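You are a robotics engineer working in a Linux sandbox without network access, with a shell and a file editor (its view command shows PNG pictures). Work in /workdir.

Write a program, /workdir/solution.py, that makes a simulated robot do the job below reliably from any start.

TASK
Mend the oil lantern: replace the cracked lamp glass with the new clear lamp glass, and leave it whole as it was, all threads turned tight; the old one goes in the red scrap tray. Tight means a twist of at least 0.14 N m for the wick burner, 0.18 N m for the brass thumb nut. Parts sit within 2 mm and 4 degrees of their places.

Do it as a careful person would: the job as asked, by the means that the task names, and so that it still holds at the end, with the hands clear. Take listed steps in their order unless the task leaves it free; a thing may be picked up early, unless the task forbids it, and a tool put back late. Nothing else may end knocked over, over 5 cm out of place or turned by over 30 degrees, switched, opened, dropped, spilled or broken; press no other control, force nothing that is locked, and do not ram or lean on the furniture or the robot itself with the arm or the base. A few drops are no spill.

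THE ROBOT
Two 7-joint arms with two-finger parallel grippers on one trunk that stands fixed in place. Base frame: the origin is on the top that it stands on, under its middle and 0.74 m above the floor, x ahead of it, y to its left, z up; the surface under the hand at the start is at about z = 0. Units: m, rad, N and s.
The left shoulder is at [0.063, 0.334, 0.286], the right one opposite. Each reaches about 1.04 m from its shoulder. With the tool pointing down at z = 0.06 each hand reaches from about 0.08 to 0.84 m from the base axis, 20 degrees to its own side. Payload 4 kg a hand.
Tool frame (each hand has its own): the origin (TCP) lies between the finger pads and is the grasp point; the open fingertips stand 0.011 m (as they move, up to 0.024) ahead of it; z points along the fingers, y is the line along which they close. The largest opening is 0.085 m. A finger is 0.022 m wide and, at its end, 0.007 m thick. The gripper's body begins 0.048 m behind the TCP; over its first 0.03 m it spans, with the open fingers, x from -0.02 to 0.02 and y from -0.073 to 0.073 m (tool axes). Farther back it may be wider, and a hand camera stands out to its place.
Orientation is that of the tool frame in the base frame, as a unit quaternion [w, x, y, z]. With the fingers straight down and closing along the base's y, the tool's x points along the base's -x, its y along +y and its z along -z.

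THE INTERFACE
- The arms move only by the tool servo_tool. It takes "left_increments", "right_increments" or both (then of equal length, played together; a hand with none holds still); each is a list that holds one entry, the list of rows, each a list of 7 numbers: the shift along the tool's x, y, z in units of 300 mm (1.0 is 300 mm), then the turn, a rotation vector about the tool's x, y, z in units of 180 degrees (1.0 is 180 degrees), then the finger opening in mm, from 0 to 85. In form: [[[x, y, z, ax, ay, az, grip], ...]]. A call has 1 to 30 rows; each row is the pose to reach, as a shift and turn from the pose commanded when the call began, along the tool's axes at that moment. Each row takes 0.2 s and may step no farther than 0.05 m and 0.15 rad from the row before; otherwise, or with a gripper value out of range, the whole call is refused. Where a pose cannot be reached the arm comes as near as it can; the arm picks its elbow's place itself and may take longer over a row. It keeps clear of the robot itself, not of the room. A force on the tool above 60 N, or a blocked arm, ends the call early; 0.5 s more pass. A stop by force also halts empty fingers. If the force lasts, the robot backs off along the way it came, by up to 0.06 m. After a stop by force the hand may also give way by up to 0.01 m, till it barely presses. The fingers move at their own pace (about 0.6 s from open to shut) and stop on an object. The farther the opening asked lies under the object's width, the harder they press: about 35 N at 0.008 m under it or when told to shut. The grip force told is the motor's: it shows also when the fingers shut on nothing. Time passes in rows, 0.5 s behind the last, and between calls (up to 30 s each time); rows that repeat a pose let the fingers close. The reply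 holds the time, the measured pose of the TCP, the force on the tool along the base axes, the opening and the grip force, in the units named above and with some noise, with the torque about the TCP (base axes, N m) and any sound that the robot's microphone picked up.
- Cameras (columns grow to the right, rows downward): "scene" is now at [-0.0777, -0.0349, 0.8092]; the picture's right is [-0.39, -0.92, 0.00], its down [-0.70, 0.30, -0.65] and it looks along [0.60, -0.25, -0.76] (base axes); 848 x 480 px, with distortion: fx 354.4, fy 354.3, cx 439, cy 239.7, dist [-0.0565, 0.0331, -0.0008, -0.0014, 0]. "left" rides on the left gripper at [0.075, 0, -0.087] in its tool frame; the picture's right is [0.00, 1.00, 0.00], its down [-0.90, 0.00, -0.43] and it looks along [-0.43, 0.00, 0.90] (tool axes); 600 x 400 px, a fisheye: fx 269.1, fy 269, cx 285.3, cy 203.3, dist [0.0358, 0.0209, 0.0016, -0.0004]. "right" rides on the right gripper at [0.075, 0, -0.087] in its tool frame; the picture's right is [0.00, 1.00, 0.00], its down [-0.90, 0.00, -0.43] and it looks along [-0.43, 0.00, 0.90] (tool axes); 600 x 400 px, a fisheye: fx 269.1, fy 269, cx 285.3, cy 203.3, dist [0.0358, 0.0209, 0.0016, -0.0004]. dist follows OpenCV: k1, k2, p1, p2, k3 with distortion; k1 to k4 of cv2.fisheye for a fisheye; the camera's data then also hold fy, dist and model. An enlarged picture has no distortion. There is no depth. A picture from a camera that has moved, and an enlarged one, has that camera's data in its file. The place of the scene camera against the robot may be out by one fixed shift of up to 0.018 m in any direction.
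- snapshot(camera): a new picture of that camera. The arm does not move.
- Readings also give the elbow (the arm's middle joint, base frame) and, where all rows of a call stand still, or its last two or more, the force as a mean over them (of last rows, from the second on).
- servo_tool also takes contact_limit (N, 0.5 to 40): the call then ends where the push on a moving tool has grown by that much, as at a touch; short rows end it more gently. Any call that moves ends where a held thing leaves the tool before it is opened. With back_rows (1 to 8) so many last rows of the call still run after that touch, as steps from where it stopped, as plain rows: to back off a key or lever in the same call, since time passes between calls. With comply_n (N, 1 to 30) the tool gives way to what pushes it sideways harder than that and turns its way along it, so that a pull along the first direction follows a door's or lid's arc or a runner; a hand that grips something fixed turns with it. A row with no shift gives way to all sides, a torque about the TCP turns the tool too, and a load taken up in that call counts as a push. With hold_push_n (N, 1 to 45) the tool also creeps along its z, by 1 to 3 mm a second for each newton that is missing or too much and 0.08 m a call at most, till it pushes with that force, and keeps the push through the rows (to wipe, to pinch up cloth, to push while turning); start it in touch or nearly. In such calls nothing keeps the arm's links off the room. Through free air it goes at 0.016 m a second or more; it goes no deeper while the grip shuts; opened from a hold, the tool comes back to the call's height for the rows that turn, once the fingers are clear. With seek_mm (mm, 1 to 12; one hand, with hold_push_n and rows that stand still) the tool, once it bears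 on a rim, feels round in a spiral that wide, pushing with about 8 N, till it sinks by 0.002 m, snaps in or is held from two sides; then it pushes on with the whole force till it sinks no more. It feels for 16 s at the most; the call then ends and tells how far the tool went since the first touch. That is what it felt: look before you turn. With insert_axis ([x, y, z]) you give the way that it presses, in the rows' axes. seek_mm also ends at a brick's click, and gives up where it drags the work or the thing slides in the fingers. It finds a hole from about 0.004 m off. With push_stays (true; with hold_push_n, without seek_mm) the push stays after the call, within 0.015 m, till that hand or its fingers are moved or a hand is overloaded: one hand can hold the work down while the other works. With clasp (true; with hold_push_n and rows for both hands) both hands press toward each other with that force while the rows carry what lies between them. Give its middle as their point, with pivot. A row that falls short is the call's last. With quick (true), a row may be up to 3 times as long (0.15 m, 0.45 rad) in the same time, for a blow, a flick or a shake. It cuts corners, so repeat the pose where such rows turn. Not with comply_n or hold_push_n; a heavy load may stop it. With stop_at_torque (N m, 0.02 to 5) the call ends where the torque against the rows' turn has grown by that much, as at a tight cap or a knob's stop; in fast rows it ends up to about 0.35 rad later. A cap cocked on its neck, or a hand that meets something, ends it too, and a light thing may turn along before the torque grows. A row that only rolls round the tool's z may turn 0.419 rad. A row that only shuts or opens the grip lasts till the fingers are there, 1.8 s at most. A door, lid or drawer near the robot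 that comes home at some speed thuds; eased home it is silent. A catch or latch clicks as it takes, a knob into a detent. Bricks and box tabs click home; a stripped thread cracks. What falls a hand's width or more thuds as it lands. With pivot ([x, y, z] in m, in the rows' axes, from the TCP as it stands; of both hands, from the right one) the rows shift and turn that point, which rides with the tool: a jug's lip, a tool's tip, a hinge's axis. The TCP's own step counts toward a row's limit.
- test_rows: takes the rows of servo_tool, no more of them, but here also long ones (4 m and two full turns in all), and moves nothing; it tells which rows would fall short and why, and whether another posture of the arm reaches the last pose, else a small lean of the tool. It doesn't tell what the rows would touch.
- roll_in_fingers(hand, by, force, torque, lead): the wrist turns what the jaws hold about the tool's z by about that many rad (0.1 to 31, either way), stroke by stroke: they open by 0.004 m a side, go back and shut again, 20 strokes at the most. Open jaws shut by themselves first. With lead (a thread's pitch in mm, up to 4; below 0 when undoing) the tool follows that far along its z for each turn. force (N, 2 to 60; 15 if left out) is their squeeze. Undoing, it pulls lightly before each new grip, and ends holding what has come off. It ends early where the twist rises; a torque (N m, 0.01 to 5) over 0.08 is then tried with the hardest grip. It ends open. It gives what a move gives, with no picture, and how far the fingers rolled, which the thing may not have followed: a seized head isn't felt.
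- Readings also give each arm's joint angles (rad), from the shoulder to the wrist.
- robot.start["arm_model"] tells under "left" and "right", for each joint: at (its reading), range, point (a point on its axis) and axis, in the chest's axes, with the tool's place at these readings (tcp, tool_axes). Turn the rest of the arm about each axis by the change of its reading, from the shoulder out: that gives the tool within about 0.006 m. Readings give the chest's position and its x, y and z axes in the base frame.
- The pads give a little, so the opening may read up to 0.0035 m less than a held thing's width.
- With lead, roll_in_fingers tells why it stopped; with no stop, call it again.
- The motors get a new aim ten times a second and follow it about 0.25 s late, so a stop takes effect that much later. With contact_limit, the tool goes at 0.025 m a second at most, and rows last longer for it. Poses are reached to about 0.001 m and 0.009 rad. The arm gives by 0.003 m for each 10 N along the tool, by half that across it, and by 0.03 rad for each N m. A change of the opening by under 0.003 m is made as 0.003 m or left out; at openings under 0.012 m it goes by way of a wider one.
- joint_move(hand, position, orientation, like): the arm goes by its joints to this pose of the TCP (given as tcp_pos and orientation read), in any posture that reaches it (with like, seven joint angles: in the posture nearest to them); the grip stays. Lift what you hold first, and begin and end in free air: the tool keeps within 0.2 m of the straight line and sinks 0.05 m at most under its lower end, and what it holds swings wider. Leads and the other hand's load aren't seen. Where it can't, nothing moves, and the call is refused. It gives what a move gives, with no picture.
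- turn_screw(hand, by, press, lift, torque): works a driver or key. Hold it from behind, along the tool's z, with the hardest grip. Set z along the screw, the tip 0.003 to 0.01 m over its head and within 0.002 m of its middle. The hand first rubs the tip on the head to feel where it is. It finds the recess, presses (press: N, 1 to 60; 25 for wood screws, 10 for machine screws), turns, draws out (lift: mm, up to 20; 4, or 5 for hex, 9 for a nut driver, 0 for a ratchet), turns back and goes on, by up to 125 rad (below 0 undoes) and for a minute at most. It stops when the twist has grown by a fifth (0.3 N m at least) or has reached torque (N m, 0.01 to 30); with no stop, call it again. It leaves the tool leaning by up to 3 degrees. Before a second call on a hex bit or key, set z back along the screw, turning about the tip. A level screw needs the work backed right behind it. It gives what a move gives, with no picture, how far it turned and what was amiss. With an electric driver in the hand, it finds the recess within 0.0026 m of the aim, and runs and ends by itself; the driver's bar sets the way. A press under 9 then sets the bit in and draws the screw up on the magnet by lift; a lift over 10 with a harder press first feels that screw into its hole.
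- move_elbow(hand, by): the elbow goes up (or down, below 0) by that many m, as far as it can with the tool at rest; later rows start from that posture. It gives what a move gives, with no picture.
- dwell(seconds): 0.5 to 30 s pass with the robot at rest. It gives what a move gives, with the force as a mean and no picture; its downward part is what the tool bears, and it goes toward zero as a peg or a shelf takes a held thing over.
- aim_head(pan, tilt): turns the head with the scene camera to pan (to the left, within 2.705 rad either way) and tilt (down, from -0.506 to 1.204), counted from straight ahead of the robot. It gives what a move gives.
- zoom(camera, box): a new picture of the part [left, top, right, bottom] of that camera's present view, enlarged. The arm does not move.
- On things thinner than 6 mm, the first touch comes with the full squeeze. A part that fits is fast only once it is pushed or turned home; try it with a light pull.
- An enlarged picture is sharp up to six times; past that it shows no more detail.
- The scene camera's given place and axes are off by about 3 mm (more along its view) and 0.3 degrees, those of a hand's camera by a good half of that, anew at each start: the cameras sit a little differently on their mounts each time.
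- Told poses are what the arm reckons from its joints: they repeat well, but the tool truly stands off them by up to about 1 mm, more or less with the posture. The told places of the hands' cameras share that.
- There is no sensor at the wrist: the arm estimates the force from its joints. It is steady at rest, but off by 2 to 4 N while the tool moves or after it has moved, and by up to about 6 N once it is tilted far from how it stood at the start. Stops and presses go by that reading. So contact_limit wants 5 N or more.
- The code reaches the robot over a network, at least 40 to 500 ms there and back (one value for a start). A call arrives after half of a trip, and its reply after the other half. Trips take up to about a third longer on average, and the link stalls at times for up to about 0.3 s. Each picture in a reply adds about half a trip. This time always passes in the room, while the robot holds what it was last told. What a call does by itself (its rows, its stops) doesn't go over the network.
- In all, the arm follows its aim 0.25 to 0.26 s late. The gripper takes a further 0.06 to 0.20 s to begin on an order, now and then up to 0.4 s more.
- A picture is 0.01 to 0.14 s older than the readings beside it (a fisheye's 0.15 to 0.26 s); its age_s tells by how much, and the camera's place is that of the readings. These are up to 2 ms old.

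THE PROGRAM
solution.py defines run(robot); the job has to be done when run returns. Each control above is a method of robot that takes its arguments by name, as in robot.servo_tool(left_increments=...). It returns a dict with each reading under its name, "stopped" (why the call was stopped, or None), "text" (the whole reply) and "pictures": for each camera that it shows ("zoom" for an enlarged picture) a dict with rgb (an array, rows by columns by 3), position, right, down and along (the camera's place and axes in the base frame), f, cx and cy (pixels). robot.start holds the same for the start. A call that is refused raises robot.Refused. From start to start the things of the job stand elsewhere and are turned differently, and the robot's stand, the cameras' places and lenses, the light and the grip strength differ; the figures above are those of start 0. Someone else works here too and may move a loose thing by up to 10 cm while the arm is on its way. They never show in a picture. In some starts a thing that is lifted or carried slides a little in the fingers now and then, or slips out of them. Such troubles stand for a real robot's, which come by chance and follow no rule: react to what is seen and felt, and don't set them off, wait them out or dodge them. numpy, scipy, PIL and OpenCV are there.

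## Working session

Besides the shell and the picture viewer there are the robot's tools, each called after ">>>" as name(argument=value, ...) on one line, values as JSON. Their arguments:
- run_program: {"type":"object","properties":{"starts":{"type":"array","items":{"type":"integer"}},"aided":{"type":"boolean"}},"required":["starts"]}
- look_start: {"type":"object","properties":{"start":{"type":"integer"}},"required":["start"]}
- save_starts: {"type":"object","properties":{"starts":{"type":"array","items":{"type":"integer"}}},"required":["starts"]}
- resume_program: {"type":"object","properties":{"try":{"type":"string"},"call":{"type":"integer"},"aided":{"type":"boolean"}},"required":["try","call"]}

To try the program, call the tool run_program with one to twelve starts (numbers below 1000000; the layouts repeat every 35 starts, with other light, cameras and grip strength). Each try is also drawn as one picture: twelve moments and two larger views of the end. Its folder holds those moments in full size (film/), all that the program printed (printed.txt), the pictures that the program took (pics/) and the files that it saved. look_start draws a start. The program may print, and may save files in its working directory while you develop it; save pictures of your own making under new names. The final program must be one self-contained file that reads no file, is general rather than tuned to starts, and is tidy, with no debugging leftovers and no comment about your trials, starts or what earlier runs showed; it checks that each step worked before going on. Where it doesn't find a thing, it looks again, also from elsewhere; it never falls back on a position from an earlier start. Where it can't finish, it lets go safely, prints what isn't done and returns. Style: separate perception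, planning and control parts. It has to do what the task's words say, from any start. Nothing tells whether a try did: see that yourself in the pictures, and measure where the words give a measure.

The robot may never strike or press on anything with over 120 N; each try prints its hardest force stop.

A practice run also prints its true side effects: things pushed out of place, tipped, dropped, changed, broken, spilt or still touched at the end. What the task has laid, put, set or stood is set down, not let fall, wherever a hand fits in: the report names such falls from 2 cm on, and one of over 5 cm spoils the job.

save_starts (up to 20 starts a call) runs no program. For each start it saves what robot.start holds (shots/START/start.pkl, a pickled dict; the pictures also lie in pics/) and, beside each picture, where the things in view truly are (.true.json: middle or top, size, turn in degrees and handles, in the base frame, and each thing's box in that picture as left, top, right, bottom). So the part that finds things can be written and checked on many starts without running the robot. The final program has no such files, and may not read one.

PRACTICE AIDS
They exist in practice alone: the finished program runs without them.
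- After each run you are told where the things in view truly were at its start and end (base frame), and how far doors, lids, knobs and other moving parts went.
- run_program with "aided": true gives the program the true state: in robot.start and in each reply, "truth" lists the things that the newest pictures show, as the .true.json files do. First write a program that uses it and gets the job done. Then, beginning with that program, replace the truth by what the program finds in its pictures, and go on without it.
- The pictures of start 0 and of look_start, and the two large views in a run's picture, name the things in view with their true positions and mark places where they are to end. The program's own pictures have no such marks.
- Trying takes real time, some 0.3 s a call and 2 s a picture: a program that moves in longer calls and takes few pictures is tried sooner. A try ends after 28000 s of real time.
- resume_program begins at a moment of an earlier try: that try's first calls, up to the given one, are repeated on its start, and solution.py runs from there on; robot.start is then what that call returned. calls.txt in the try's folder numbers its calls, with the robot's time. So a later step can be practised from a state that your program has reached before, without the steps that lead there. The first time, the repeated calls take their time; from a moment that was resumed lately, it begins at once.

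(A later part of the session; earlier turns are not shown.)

>>> run_program(starts=[132,133,137,138,139,140,141,142,161,163,166,170])

```text
start 132: the program ran to its end; ended at 1132 s after 518 calls; force stops 0; side effects: none; picture: runs/037_start132/film.png
truly, at the start (base frame, m): clear lamp glass middle [0.435, -0.131, 0.045], turned 98.0 degrees; lantern hood middle [0.559, -0.262, 0.149], turned 135.0 degrees; brass thumb nut middle [0.593, -0.296, 0.147], turned 135.0 degrees; brass thumb nut middle [0.524, -0.227, 0.147], turned 135.0 degrees; cracked lamp glass middle [0.559, -0.262, 0.081], turned 135.0 degrees; red scrap tray top [0.707, -0.382, 0.004], turned 135.0 degrees; lantern leaflet middle [0.379, -0.38, 0.133], turned 141.0 degrees; notched end panel middle [0.258, 0.039, 0.092], turned 135.0 degrees; notched end panel middle [0.216, -0.003, 0.092], turned 135.0 degrees; clear wide panel middle [0.173, -0.046, 0.092], turned 135.0 degrees; lantern tank middle [0.559, -0.262, 0.071], turned 135.0 degrees; clear wide panel middle [0.131, -0.088, 0.092], turned 135.0 degrees
truly, at the end (base frame, m): clear lamp glass middle [0.557, -0.262, 0.081], turned 30.0 degrees; lantern hood middle [0.557, -0.262, 0.149], turned 133.0 degrees; wick burner middle [0.557, -0.262, 0.052], turned 133.0 degrees; brass thumb nut middle [0.591, -0.298, 0.147], turned 138.0 degrees; brass thumb nut middle [0.524, -0.227, 0.147], turned 112.0 degrees; cracked lamp glass middle [0.707, -0.38, 0.049], turned -135.0 degrees; red scrap tray top [0.707, -0.382, 0.004], turned 135.0 degrees; lantern leaflet middle [0.379, -0.38, 0.133], turned 141.0 degrees; lantern tank middle [0.557, -0.262, 0.071], turned 133.0 degrees; red scrap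 tray middle [0.707, -0.382, 0.015], turned 135.0 degrees; notched end panel middle [0.258, 0.039, 0.092], turned 135.0 degrees
Trouble: the hood is not where it was
Done: the lantern is mended, and the cracked glass is in the scrap tray.

start 133: the program ran to its end; ended at 866 s after 494 calls; force stops 0; side effects: none; picture: runs/037_start133/film.png
truly, at the start (base frame, m): clear lamp glass middle [0.467, -0.022, 0.045], turned 70.0 degrees; lantern hood middle [0.559, -0.262, 0.149], turned 135.0 degrees; brass thumb nut middle [0.593, -0.296, 0.147], turned 135.0 degrees; brass thumb nut middle [0.524, -0.227, 0.147], turned 135.0 degrees; cracked lamp glass middle [0.559, -0.262, 0.081], turned 135.0 degrees; red scrap tray top [0.707, -0.382, 0.004], turned 135.0 degrees; lantern leaflet middle [0.419, -0.437, 0.133], turned 127.0 degrees; lantern tank middle [0.559, -0.262, 0.071], turned 135.0 degrees; notched end panel middle [0.258, 0.039, 0.092], turned 135.0 degrees; notched end panel middle [0.216, -0.004, 0.092], turned 135.0 degrees; clear wide panel middle [0.173, -0.046, 0.092], turned 135.0 degrees
truly, at the end (base frame, m): clear lamp glass middle [0.554, -0.259, 0.081], turned 1.0 degrees; lantern hood middle [0.555, -0.26, 0.149], turned 129.0 degrees; wick burner middle [0.555, -0.26, 0.052], turned 130.0 degrees; brass thumb nut middle [0.587, -0.297, 0.147], turned -100.0 degrees; brass thumb nut middle [0.524, -0.222, 0.147], turned 144.0 degrees; cracked lamp glass middle [0.705, -0.383, 0.049], turned -135.0 degrees; red scrap tray top [0.707, -0.382, 0.004], turned 135.0 degrees; lantern leaflet middle [0.419, -0.437, 0.133], turned 127.0 degrees; lantern tank middle [0.555, -0.26, 0.071], turned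 130.0 degrees; red scrap tray middle [0.707, -0.382, 0.015], turned 135.0 degrees; notched end panel middle [0.258, 0.039, 0.092], turned 135.0 degrees
Done: the lantern is mended, and the cracked glass is in the scrap tray.

start 137: the program ran to its end; ended at 860 s after 501 calls; force stops 0; side effects: none; picture: runs/037_start137/film.png
truly, at the start (base frame, m): clear lamp glass middle [0.289, -0.146, 0.045], turned 64.0 degrees; lantern hood middle [0.559, -0.262, 0.149], turned 135.0 degrees; brass thumb nut middle [0.593, -0.296, 0.147], turned 135.0 degrees; brass thumb nut middle [0.524, -0.227, 0.147], turned 135.0 degrees; cracked lamp glass middle [0.559, -0.262, 0.081], turned 135.0 degrees; red scrap tray top [0.707, -0.382, 0.004], turned 135.0 degrees; lantern leaflet middle [0.359, -0.495, 0.133], turned 140.0 degrees; notched end panel middle [0.258, 0.039, 0.092], turned 135.0 degrees; notched end panel middle [0.216, -0.003, 0.092], turned 135.0 degrees; lantern tank middle [0.559, -0.262, 0.071], turned 135.0 degrees; clear wide panel middle [0.173, -0.046, 0.092], turned 135.0 degrees
truly, at the end (base frame, m): clear lamp glass middle [0.555, -0.26, 0.081], turned 16.0 degrees; lantern hood middle [0.556, -0.261, 0.149], turned 132.0 degrees; wick burner middle [0.555, -0.261, 0.052], turned 132.0 degrees; brass thumb nut middle [0.588, -0.298, 0.147], turned 113.0 degrees; brass thumb nut middle [0.523, -0.224, 0.147], turned 128.0 degrees; cracked lamp glass middle [0.705, -0.382, 0.049], turned -135.0 degrees; red scrap tray top [0.707, -0.382, 0.004], turned 135.0 degrees; lantern tank middle [0.555, -0.261, 0.071], turned 132.0 degrees; lantern leaflet middle [0.359, -0.495, 0.133], turned 140.0 degrees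; red scrap tray middle [0.707, -0.382, 0.015], turned 135.0 degrees; notched end panel middle [0.258, 0.039, 0.092], turned 135.0 degrees
Done: the lantern is mended, and the cracked glass is in the scrap tray.

start 138: the program ran to its end; ended at 1017 s after 494 calls; force stops 0; side effects: none; picture: runs/037_start138/film.png
truly, at the start (base frame, m): clear lamp glass middle [0.465, -0.155, 0.045], turned -103.0 degrees; lantern hood middle [0.559, -0.262, 0.149], turned 135.0 degrees; brass thumb nut middle [0.593, -0.296, 0.147], turned 135.0 degrees; brass thumb nut middle [0.524, -0.227, 0.147], turned 135.0 degrees; cracked lamp glass middle [0.559, -0.262, 0.081], turned 135.0 degrees; red scrap tray top [0.707, -0.382, 0.004], turned 135.0 degrees; lantern leaflet middle [0.379, -0.485, 0.133], turned 125.0 degrees; lantern tank middle [0.559, -0.262, 0.071], turned 135.0 degrees; notched end panel middle [0.258, 0.039, 0.092], turned 135.0 degrees; notched end panel middle [0.216, -0.003, 0.092], turned 135.0 degrees; clear wide panel middle [0.173, -0.046, 0.092], turned 135.0 degrees
truly, at the end (base frame, m): clear lamp glass middle [0.557, -0.263, 0.081], turned -149.0 degrees; lantern hood middle [0.557, -0.263, 0.149], turned 133.0 degrees; wick burner middle [0.558, -0.263, 0.052], turned 134.0 degrees; brass thumb nut middle [0.592, -0.298, 0.147], turned 155.0 degrees; brass thumb nut middle [0.524, -0.227, 0.147], turned 92.0 degrees; cracked lamp glass middle [0.706, -0.381, 0.049], turned -135.0 degrees; red scrap tray top [0.707, -0.382, 0.004], turned 135.0 degrees; lantern tank middle [0.558, -0.263, 0.071], turned 134.0 degrees; lantern leaflet middle [0.379, -0.485, 0.133], turned 125.0 degrees; red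 scrap tray middle [0.707, -0.382, 0.015], turned 135.0 degrees; notched end panel middle [0.258, 0.039, 0.092], turned 135.0 degrees
Done: the lantern is mended, and the cracked glass is in the scrap tray.

start 139: the program ran to its end; ended at 917 s after 518 calls; force stops 0; side effects: none; picture: runs/037_start139/film.png
truly, at the start (base frame, m): clear lamp glass middle [0.538, -0.122, 0.045], turned 177.0 degrees; lantern hood middle [0.559, -0.262, 0.149], turned 135.0 degrees; brass thumb nut middle [0.593, -0.296, 0.147], turned 135.0 degrees; brass thumb nut middle [0.524, -0.227, 0.147], turned 135.0 degrees; cracked lamp glass middle [0.559, -0.262, 0.081], turned 135.0 degrees; red scrap tray top [0.707, -0.382, 0.004], turned 135.0 degrees; lantern leaflet middle [0.448, -0.485, 0.133], turned 126.0 degrees; notched end panel middle [0.258, 0.039, 0.092], turned 135.0 degrees; lantern tank middle [0.559, -0.262, 0.071], turned 135.0 degrees; notched end panel middle [0.216, -0.003, 0.092], turned 135.0 degrees; clear wide panel middle [0.173, -0.046, 0.092], turned 135.0 degrees
truly, at the end (base frame, m): clear lamp glass middle [0.557, -0.262, 0.081], turned 83.0 degrees; lantern hood middle [0.558, -0.263, 0.149], turned 134.0 degrees; wick burner middle [0.558, -0.262, 0.052], turned 134.0 degrees; brass thumb nut middle [0.592, -0.297, 0.147], turned 90.0 degrees; brass thumb nut middle [0.524, -0.227, 0.147], turned 114.0 degrees; cracked lamp glass middle [0.707, -0.381, 0.049], turned -135.0 degrees; red scrap tray top [0.707, -0.382, 0.004], turned 135.0 degrees; lantern tank middle [0.558, -0.262, 0.071], turned 134.0 degrees; lantern leaflet middle [0.448, -0.485, 0.133], turned 126.0 degrees; red scrap tray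 middle [0.707, -0.382, 0.015], turned 135.0 degrees; notched end panel middle [0.258, 0.039, 0.092], turned 135.0 degrees
Done: the lantern is mended, and the cracked glass is in the scrap tray.

start 140: the program ran to its end; ended at 976 s after 523 calls; force stops 0; side effects: none; picture: runs/037_start140/film.png
truly, at the start (base frame, m): clear lamp glass middle [0.542, -0.116, 0.045], turned 154.0 degrees; lantern hood middle [0.559, -0.262, 0.149], turned 135.0 degrees; brass thumb nut middle [0.593, -0.296, 0.147], turned 135.0 degrees; brass thumb nut middle [0.524, -0.227, 0.147], turned 135.0 degrees; cracked lamp glass middle [0.559, -0.262, 0.081], turned 135.0 degrees; red scrap tray top [0.707, -0.382, 0.004], turned 135.0 degrees; lantern leaflet middle [0.372, -0.468, 0.133], turned 145.0 degrees; notched end panel middle [0.258, 0.039, 0.092], turned 135.0 degrees; lantern tank middle [0.559, -0.262, 0.071], turned 135.0 degrees; notched end panel middle [0.216, -0.003, 0.092], turned 135.0 degrees; clear wide panel middle [0.173, -0.046, 0.092], turned 135.0 degrees; clear wide panel middle [0.131, -0.088, 0.092], turned 135.0 degrees
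truly, at the end (base frame, m): clear lamp glass middle [0.557, -0.26, 0.081], turned 77.0 degrees; lantern hood middle [0.557, -0.261, 0.149], turned 132.0 degrees; wick burner middle [0.557, -0.261, 0.052], turned 133.0 degrees; brass thumb nut middle [0.59, -0.297, 0.147], turned 148.0 degrees; brass thumb nut middle [0.523, -0.225, 0.147], turned 119.0 degrees; cracked lamp glass middle [0.705, -0.382, 0.049], turned -135.0 degrees; red scrap tray top [0.707, -0.382, 0.004], turned 135.0 degrees; lantern tank middle [0.557, -0.261, 0.071], turned 133.0 degrees; lantern leaflet middle [0.372, -0.468, 0.133], turned 145.0 degrees; red scrap tray middle [0.707, -0.382, 0.015], turned 135.0 degrees; notched end panel middle [0.258, 0.039, 0.092], turned 135.0 degrees
Done: the lantern is mended, and the cracked glass is in the scrap tray.

start 141: the program ran to its end; ended at 902 s after 491 calls; force stops 0; side effects: none; picture: runs/037_start141/film.png
truly, at the start (base frame, m): clear lamp glass middle [0.46, -0.139, 0.045], turned 23.0 degrees; lantern hood middle [0.559, -0.262, 0.149], turned 135.0 degrees; brass thumb nut middle [0.593, -0.296, 0.147], turned 135.0 degrees; brass thumb nut middle [0.524, -0.227, 0.147], turned 135.0 degrees; cracked lamp glass middle [0.559, -0.262, 0.081], turned 135.0 degrees; red scrap tray top [0.707, -0.382, 0.004], turned 135.0 degrees; lantern leaflet middle [0.403, -0.427, 0.133], turned 129.0 degrees; lantern tank middle [0.559, -0.262, 0.071], turned 135.0 degrees; notched end panel middle [0.258, 0.039, 0.092], turned 135.0 degrees; notched end panel middle [0.216, -0.003, 0.092], turned 135.0 degrees; red scrap tray middle [0.707, -0.382, 0.015], turned 135.0 degrees; clear wide panel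 middle [0.173, -0.046, 0.092], turned 135.0 degrees
truly, at the end (base frame, m): clear lamp glass middle [0.555, -0.26, 0.081], turned -48.0 degrees; lantern hood middle [0.555, -0.26, 0.149], turned 131.0 degrees; wick burner middle [0.556, -0.261, 0.052], turned 132.0 degrees; brass thumb nut middle [0.588, -0.297, 0.147], turned 126.0 degrees; brass thumb nut middle [0.523, -0.224, 0.147], turned 97.0 degrees; cracked lamp glass middle [0.705, -0.382, 0.049], turned -135.0 degrees; red scrap tray top [0.707, -0.382, 0.004], turned 135.0 degrees; lantern leaflet middle [0.403, -0.427, 0.133], turned 129.0 degrees; lantern tank middle [0.556, -0.261, 0.071], turned 132.0 degrees; red scrap tray middle [0.707, -0.382, 0.015], turned 135.0 degrees; notched end panel middle [0.258, 0.039, 0.092], turned 135.0 degrees
Done: the lantern is mended, and the cracked glass is in the scrap tray.

start 142: the program ran to its end; ended at 850 s after 490 calls; force stops 0; side effects: none; picture: runs/037_start142/film.png
truly, at the start (base frame, m): clear lamp glass middle [0.493, -0.099, 0.045], turned -176.0 degrees; lantern hood middle [0.559, -0.262, 0.149], turned 135.0 degrees; brass thumb nut middle [0.593, -0.296, 0.147], turned 135.0 degrees; brass thumb nut middle [0.524, -0.227, 0.147], turned 135.0 degrees; cracked lamp glass middle [0.559, -0.262, 0.081], turned 135.0 degrees; red scrap tray top [0.707, -0.382, 0.004], turned 135.0 degrees; lantern leaflet middle [0.455, -0.485, 0.133], turned 119.0 degrees; notched end panel middle [0.258, 0.039, 0.092], turned 135.0 degrees; notched end panel middle [0.216, -0.003, 0.092], turned 135.0 degrees; clear wide panel middle [0.173, -0.046, 0.092], turned 135.0 degrees; lantern tank middle [0.559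, -0.262, 0.071], turned 135.0 degrees; clear wide panel middle [0.131, -0.088, 0.092], turned 135.0 degrees; grooved post middle [0.127, 0.103, 0.104], turned 135.0 degrees; red scrap tray middle [0.707, -0.382, 0.015], turned 135.0 degrees
truly, at the end (base frame, m): clear lamp glass middle [0.555, -0.26, 0.081], turned 112.0 degrees; lantern hood middle [0.556, -0.26, 0.149], turned 131.0 degrees; wick burner middle [0.555, -0.26, 0.052], turned 131.0 degrees; brass thumb nut middle [0.587, -0.297, 0.147], turned 23.0 degrees; brass thumb nut middle [0.523, -0.223, 0.147], turned 105.0 degrees; cracked lamp glass middle [0.705, -0.383, 0.049], turned -135.0 degrees; red scrap tray top [0.707, -0.382, 0.004], turned 135.0 degrees; lantern tank middle [0.555, -0.26, 0.071], turned 131.0 degrees; lantern leaflet middle [0.455, -0.485, 0.133], turned 119.0 degrees; red scrap tray middle [0.707, -0.382, 0.015], turned 135.0 degrees; notched end panel middle [0.258, 0.039, 0.092], turned 135.0 degrees
Done: the lantern is mended, and the cracked glass is in the scrap tray.

start 161: the program ran to its end; ended at 1064 s after 504 calls; force stops 0; side effects: none; picture: runs/037_start161/film.png
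truly, at the start (base frame, m): clear lamp glass middle [0.474, -0.099, 0.045], turned 125.0 degrees; lantern hood middle [0.559, -0.262, 0.149], turned 135.0 degrees; brass thumb nut middle [0.593, -0.296, 0.147], turned 135.0 degrees; brass thumb nut middle [0.524, -0.227, 0.147], turned 135.0 degrees; cracked lamp glass middle [0.559, -0.262, 0.081], turned 135.0 degrees; red scrap tray top [0.707, -0.382, 0.004], turned 135.0 degrees; lantern leaflet middle [0.453, -0.523, 0.133], turned 142.0 degrees; notched end panel middle [0.258, 0.039, 0.092], turned 135.0 degrees; notched end panel middle [0.216, -0.003, 0.092], turned 135.0 degrees; clear wide panel middle [0.173, -0.046, 0.092], turned 135.0 degrees; lantern tank middle [0.559, -0.262, 0.071], turned 135.0 degrees
truly, at the end (base frame, m): clear lamp glass middle [0.556, -0.262, 0.081], turned 55.0 degrees; lantern hood middle [0.557, -0.263, 0.149], turned 133.0 degrees; wick burner middle [0.557, -0.262, 0.052], turned 133.0 degrees; brass thumb nut middle [0.591, -0.298, 0.147], turned 98.0 degrees; brass thumb nut middle [0.524, -0.227, 0.147], turned 157.0 degrees; cracked lamp glass middle [0.707, -0.382, 0.049], turned -135.0 degrees; red scrap tray top [0.707, -0.382, 0.004], turned 135.0 degrees; lantern tank middle [0.557, -0.262, 0.071], turned 133.0 degrees; lantern leaflet middle [0.453, -0.523, 0.133], turned 142.0 degrees; red scrap tray middle [0.707, -0.382, 0.015], turned 135.0 degrees; notched end panel middle [0.258, 0.039, 0.092], turned 135.0 degrees
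Done: the lantern is mended, and the cracked glass is in the scrap tray.

start 163: the program ran to its end; ended at 903 s after 509 calls; force stops 0; side effects: none; picture: runs/037_start163/film.png
truly, at the start (base frame, m): clear lamp glass middle [0.541, -0.138, 0.045], turned -74.0 degrees; lantern hood middle [0.594, -0.297, 0.149], turned 135.0 degrees; brass thumb nut middle [0.629, -0.332, 0.147], turned 135.0 degrees; brass thumb nut middle [0.559, -0.262, 0.147], turned 135.0 degrees; cracked lamp glass middle [0.594, -0.297, 0.081], turned 135.0 degrees; red scrap tray top [0.743, -0.417, 0.004], turned 135.0 degrees; lantern leaflet middle [0.39, -0.466, 0.133], turned 146.0 degrees; notched end panel middle [0.293, 0.004, 0.092], turned 135.0 degrees; notched end panel middle [0.251, -0.039, 0.092], turned 135.0 degrees; clear wide panel middle [0.209, -0.081, 0.092], turned 135.0 degrees; grooved post middle [0.162, 0.067, 0.104], turned 135.0 degrees; clear wide panel middle [0.166, -0.124, 0.092], turned 135.0 degrees
truly, at the end (base frame, m): clear lamp glass middle [0.593, -0.297, 0.081], turned -144.0 degrees; lantern hood middle [0.594, -0.297, 0.149], turned 132.0 degrees; wick burner middle [0.593, -0.296, 0.052], turned 133.0 degrees; brass thumb nut middle [0.626, -0.332, 0.147], turned 78.0 degrees; brass thumb nut middle [0.56, -0.26, 0.147], turned 59.0 degrees; cracked lamp glass middle [0.742, -0.418, 0.049], turned -135.0 degrees; red scrap tray top [0.743, -0.417, 0.004], turned 135.0 degrees; lantern tank middle [0.593, -0.296, 0.071], turned 133.0 degrees; lantern leaflet middle [0.39, -0.466, 0.133], turned 146.0 degrees; red scrap tray middle [0.743, -0.417, 0.015], turned 135.0 degrees; notched end panel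 middle [0.293, 0.004, 0.092], turned 135.0 degrees
Trouble: the hood is not where it was
Done: the lantern is mended, and the cracked glass is in the scrap tray.

start 166: the program ran to its end; ended at 1094 s after 545 calls; force stops 0; side effects: none; picture: runs/037_start166/film.png
truly, at the start (base frame, m): clear lamp glass middle [0.459, -0.143, 0.045], turned -11.0 degrees; lantern hood middle [0.559, -0.262, 0.149], turned 135.0 degrees; brass thumb nut middle [0.593, -0.296, 0.147], turned 135.0 degrees; brass thumb nut middle [0.524, -0.227, 0.147], turned 135.0 degrees; cracked lamp glass middle [0.559, -0.262, 0.081], turned 135.0 degrees; red scrap tray top [0.707, -0.382, 0.004], turned 135.0 degrees; lantern leaflet middle [0.478, -0.484, 0.133], turned 136.0 degrees; notched end panel middle [0.258, 0.039, 0.092], turned 135.0 degrees; lantern tank middle [0.559, -0.262, 0.071], turned 135.0 degrees; notched end panel middle [0.216, -0.003, 0.092], turned 135.0 degrees; clear wide panel middle [0.173, -0.046, 0.092], turned 135.0 degrees; red scrap tray middle [0.707, -0.382, 0.015], turned 135.0 degrees
truly, at the end (base frame, m): clear lamp glass middle [0.557, -0.262, 0.081], turned -80.0 degrees; lantern hood middle [0.558, -0.261, 0.149], turned 132.0 degrees; wick burner middle [0.557, -0.261, 0.052], turned 133.0 degrees; brass thumb nut middle [0.591, -0.297, 0.147], turned 33.0 degrees; brass thumb nut middle [0.524, -0.225, 0.147], turned 122.0 degrees; cracked lamp glass middle [0.706, -0.381, 0.049], turned -135.0 degrees; red scrap tray top [0.707, -0.382, 0.004], turned 135.0 degrees; lantern leaflet middle [0.478, -0.484, 0.133], turned 136.0 degrees; lantern tank middle [0.557, -0.261, 0.071], turned 133.0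 degrees; red scrap tray middle [0.707, -0.382, 0.015], turned 135.0 degrees; notched end panel middle [0.258, 0.039, 0.092], turned 135.0 degrees
Trouble: the thumb nut is not where it was
Done: the lantern is mended, and the cracked glass is in the scrap tray.

start 170: the program ran to its end; ended at 830 s after 476 calls; force stops 0; side effects: none; picture: runs/037_start170/film.png
truly, at the start (base frame, m): clear lamp glass middle [0.515, -0.148, 0.045], turned 75.0 degrees; lantern hood middle [0.594, -0.297, 0.149], turned 135.0 degrees; brass thumb nut middle [0.629, -0.332, 0.147], turned 135.0 degrees; brass thumb nut middle [0.559, -0.262, 0.147], turned 135.0 degrees; cracked lamp glass middle [0.594, -0.297, 0.081], turned 135.0 degrees; red scrap tray top [0.742, -0.417, 0.004], turned 135.0 degrees; lantern leaflet middle [0.375, -0.455, 0.133], turned 120.0 degrees; notched end panel middle [0.293, 0.004, 0.092], turned 135.0 degrees; notched end panel middle [0.251, -0.039, 0.092], turned 135.0 degrees; clear wide panel middle [0.209, -0.081, 0.092], turned 135.0 degrees; grooved post middle [0.162, 0.067, 0.104], turned 135.0 degrees
truly, at the end (base frame, m): clear lamp glass middle [0.591, -0.295, 0.081], turned 4.0 degrees; lantern hood middle [0.592, -0.296, 0.149], turned 132.0 degrees; wick burner middle [0.592, -0.296, 0.052], turned 132.0 degrees; brass thumb nut middle [0.625, -0.332, 0.147], turned -175.0 degrees; brass thumb nut middle [0.559, -0.259, 0.147], turned -170.0 degrees; cracked lamp glass middle [0.741, -0.418, 0.049], turned -136.0 degrees; red scrap tray top [0.742, -0.417, 0.004], turned 135.0 degrees; lantern tank middle [0.592, -0.296, 0.071], turned 132.0 degrees; lantern leaflet middle [0.375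, -0.455, 0.133], turned 120.0 degrees; red scrap tray middle [0.742, -0.417, 0.015], turned 135.0 degrees; notched end panel middle [0.293, 0.004, 0.092], turned 135.0 degrees
Done: the lantern is mended, and the cracked glass is in the scrap tray.
```

```bash
cd /workdir; cmp solution.py runs/037_start170/solution.py && echo "same as last run"; cp solution.py old/solution_037.py; wc -l solution.py; awk 'length>120' solution.py | wc -l; grep -nE "truth|pickle|open\(|imwrite|DEV|TODO|\bstart [0-9]" solution.py; grep -n "print(" solution.py; grep -c "^def run" solution.py; grep -H Trouble runs/037_*/printed.txt; grep -l "^Done" runs/037_*/printed.txt | wc -l; echo earlier slips:; grep -lE "left the tool|not in the fingers" runs/021_*/printed.txt runs/024_*/printed.txt runs/026_*/printed.txt runs/030_*/printed.txt runs/034_*/printed.txt | cut -d/ -f2 | tr '\n' ' '; echo; grep -l "Not done" runs/02[146]_*/printed.txt runs/03[047]_*/printed.txt
```

```text
same as last run
1701 solution.py
0
1685:                    return print("Done: the lantern is mended, and the cracked glass is in the scrap tray.")
1689:                print(f"Trouble: {mishap}")
1694:        print("Not done: " + "; ".join(left_to_do(self.scene)) + ".")
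1
runs/037_start132/printed.txt:Trouble: the hood is not where it was
runs/037_start163/printed.txt:Trouble: the hood is not where it was
runs/037_start166/printed.txt:Trouble: the thumb nut is not where it was
12
earlier slips:
021_start78 021_start81 021_start85 024_start89 024_start91 026_start100 026_start103 030_start112 030_start114 034_start125 034_start126 034_start151 
runs/021_start84/printed.txt
runs/026_start130/printed.txt
```

View /workdir/runs/037_start163/film.png

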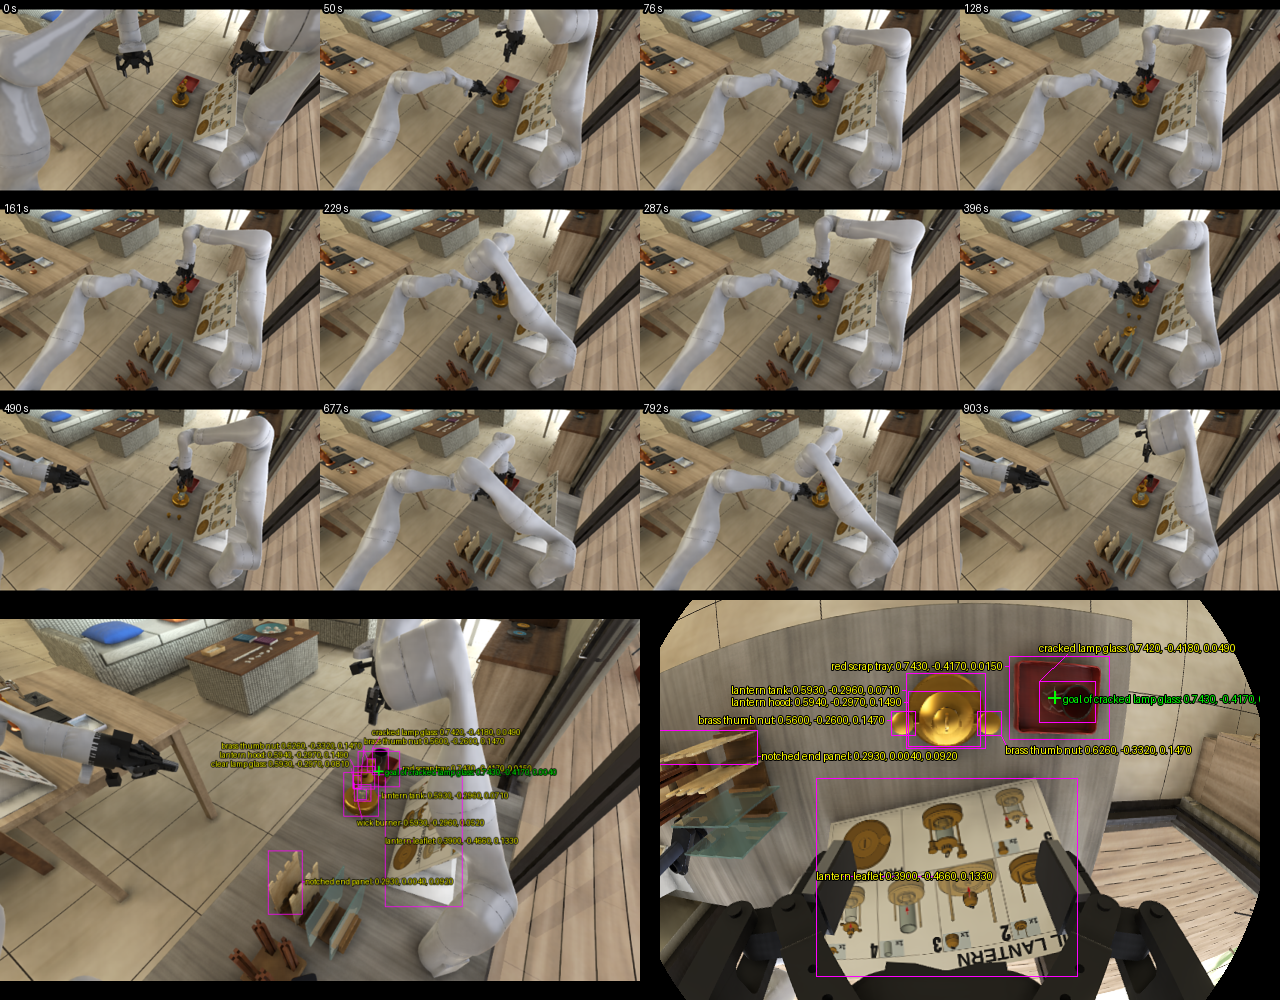

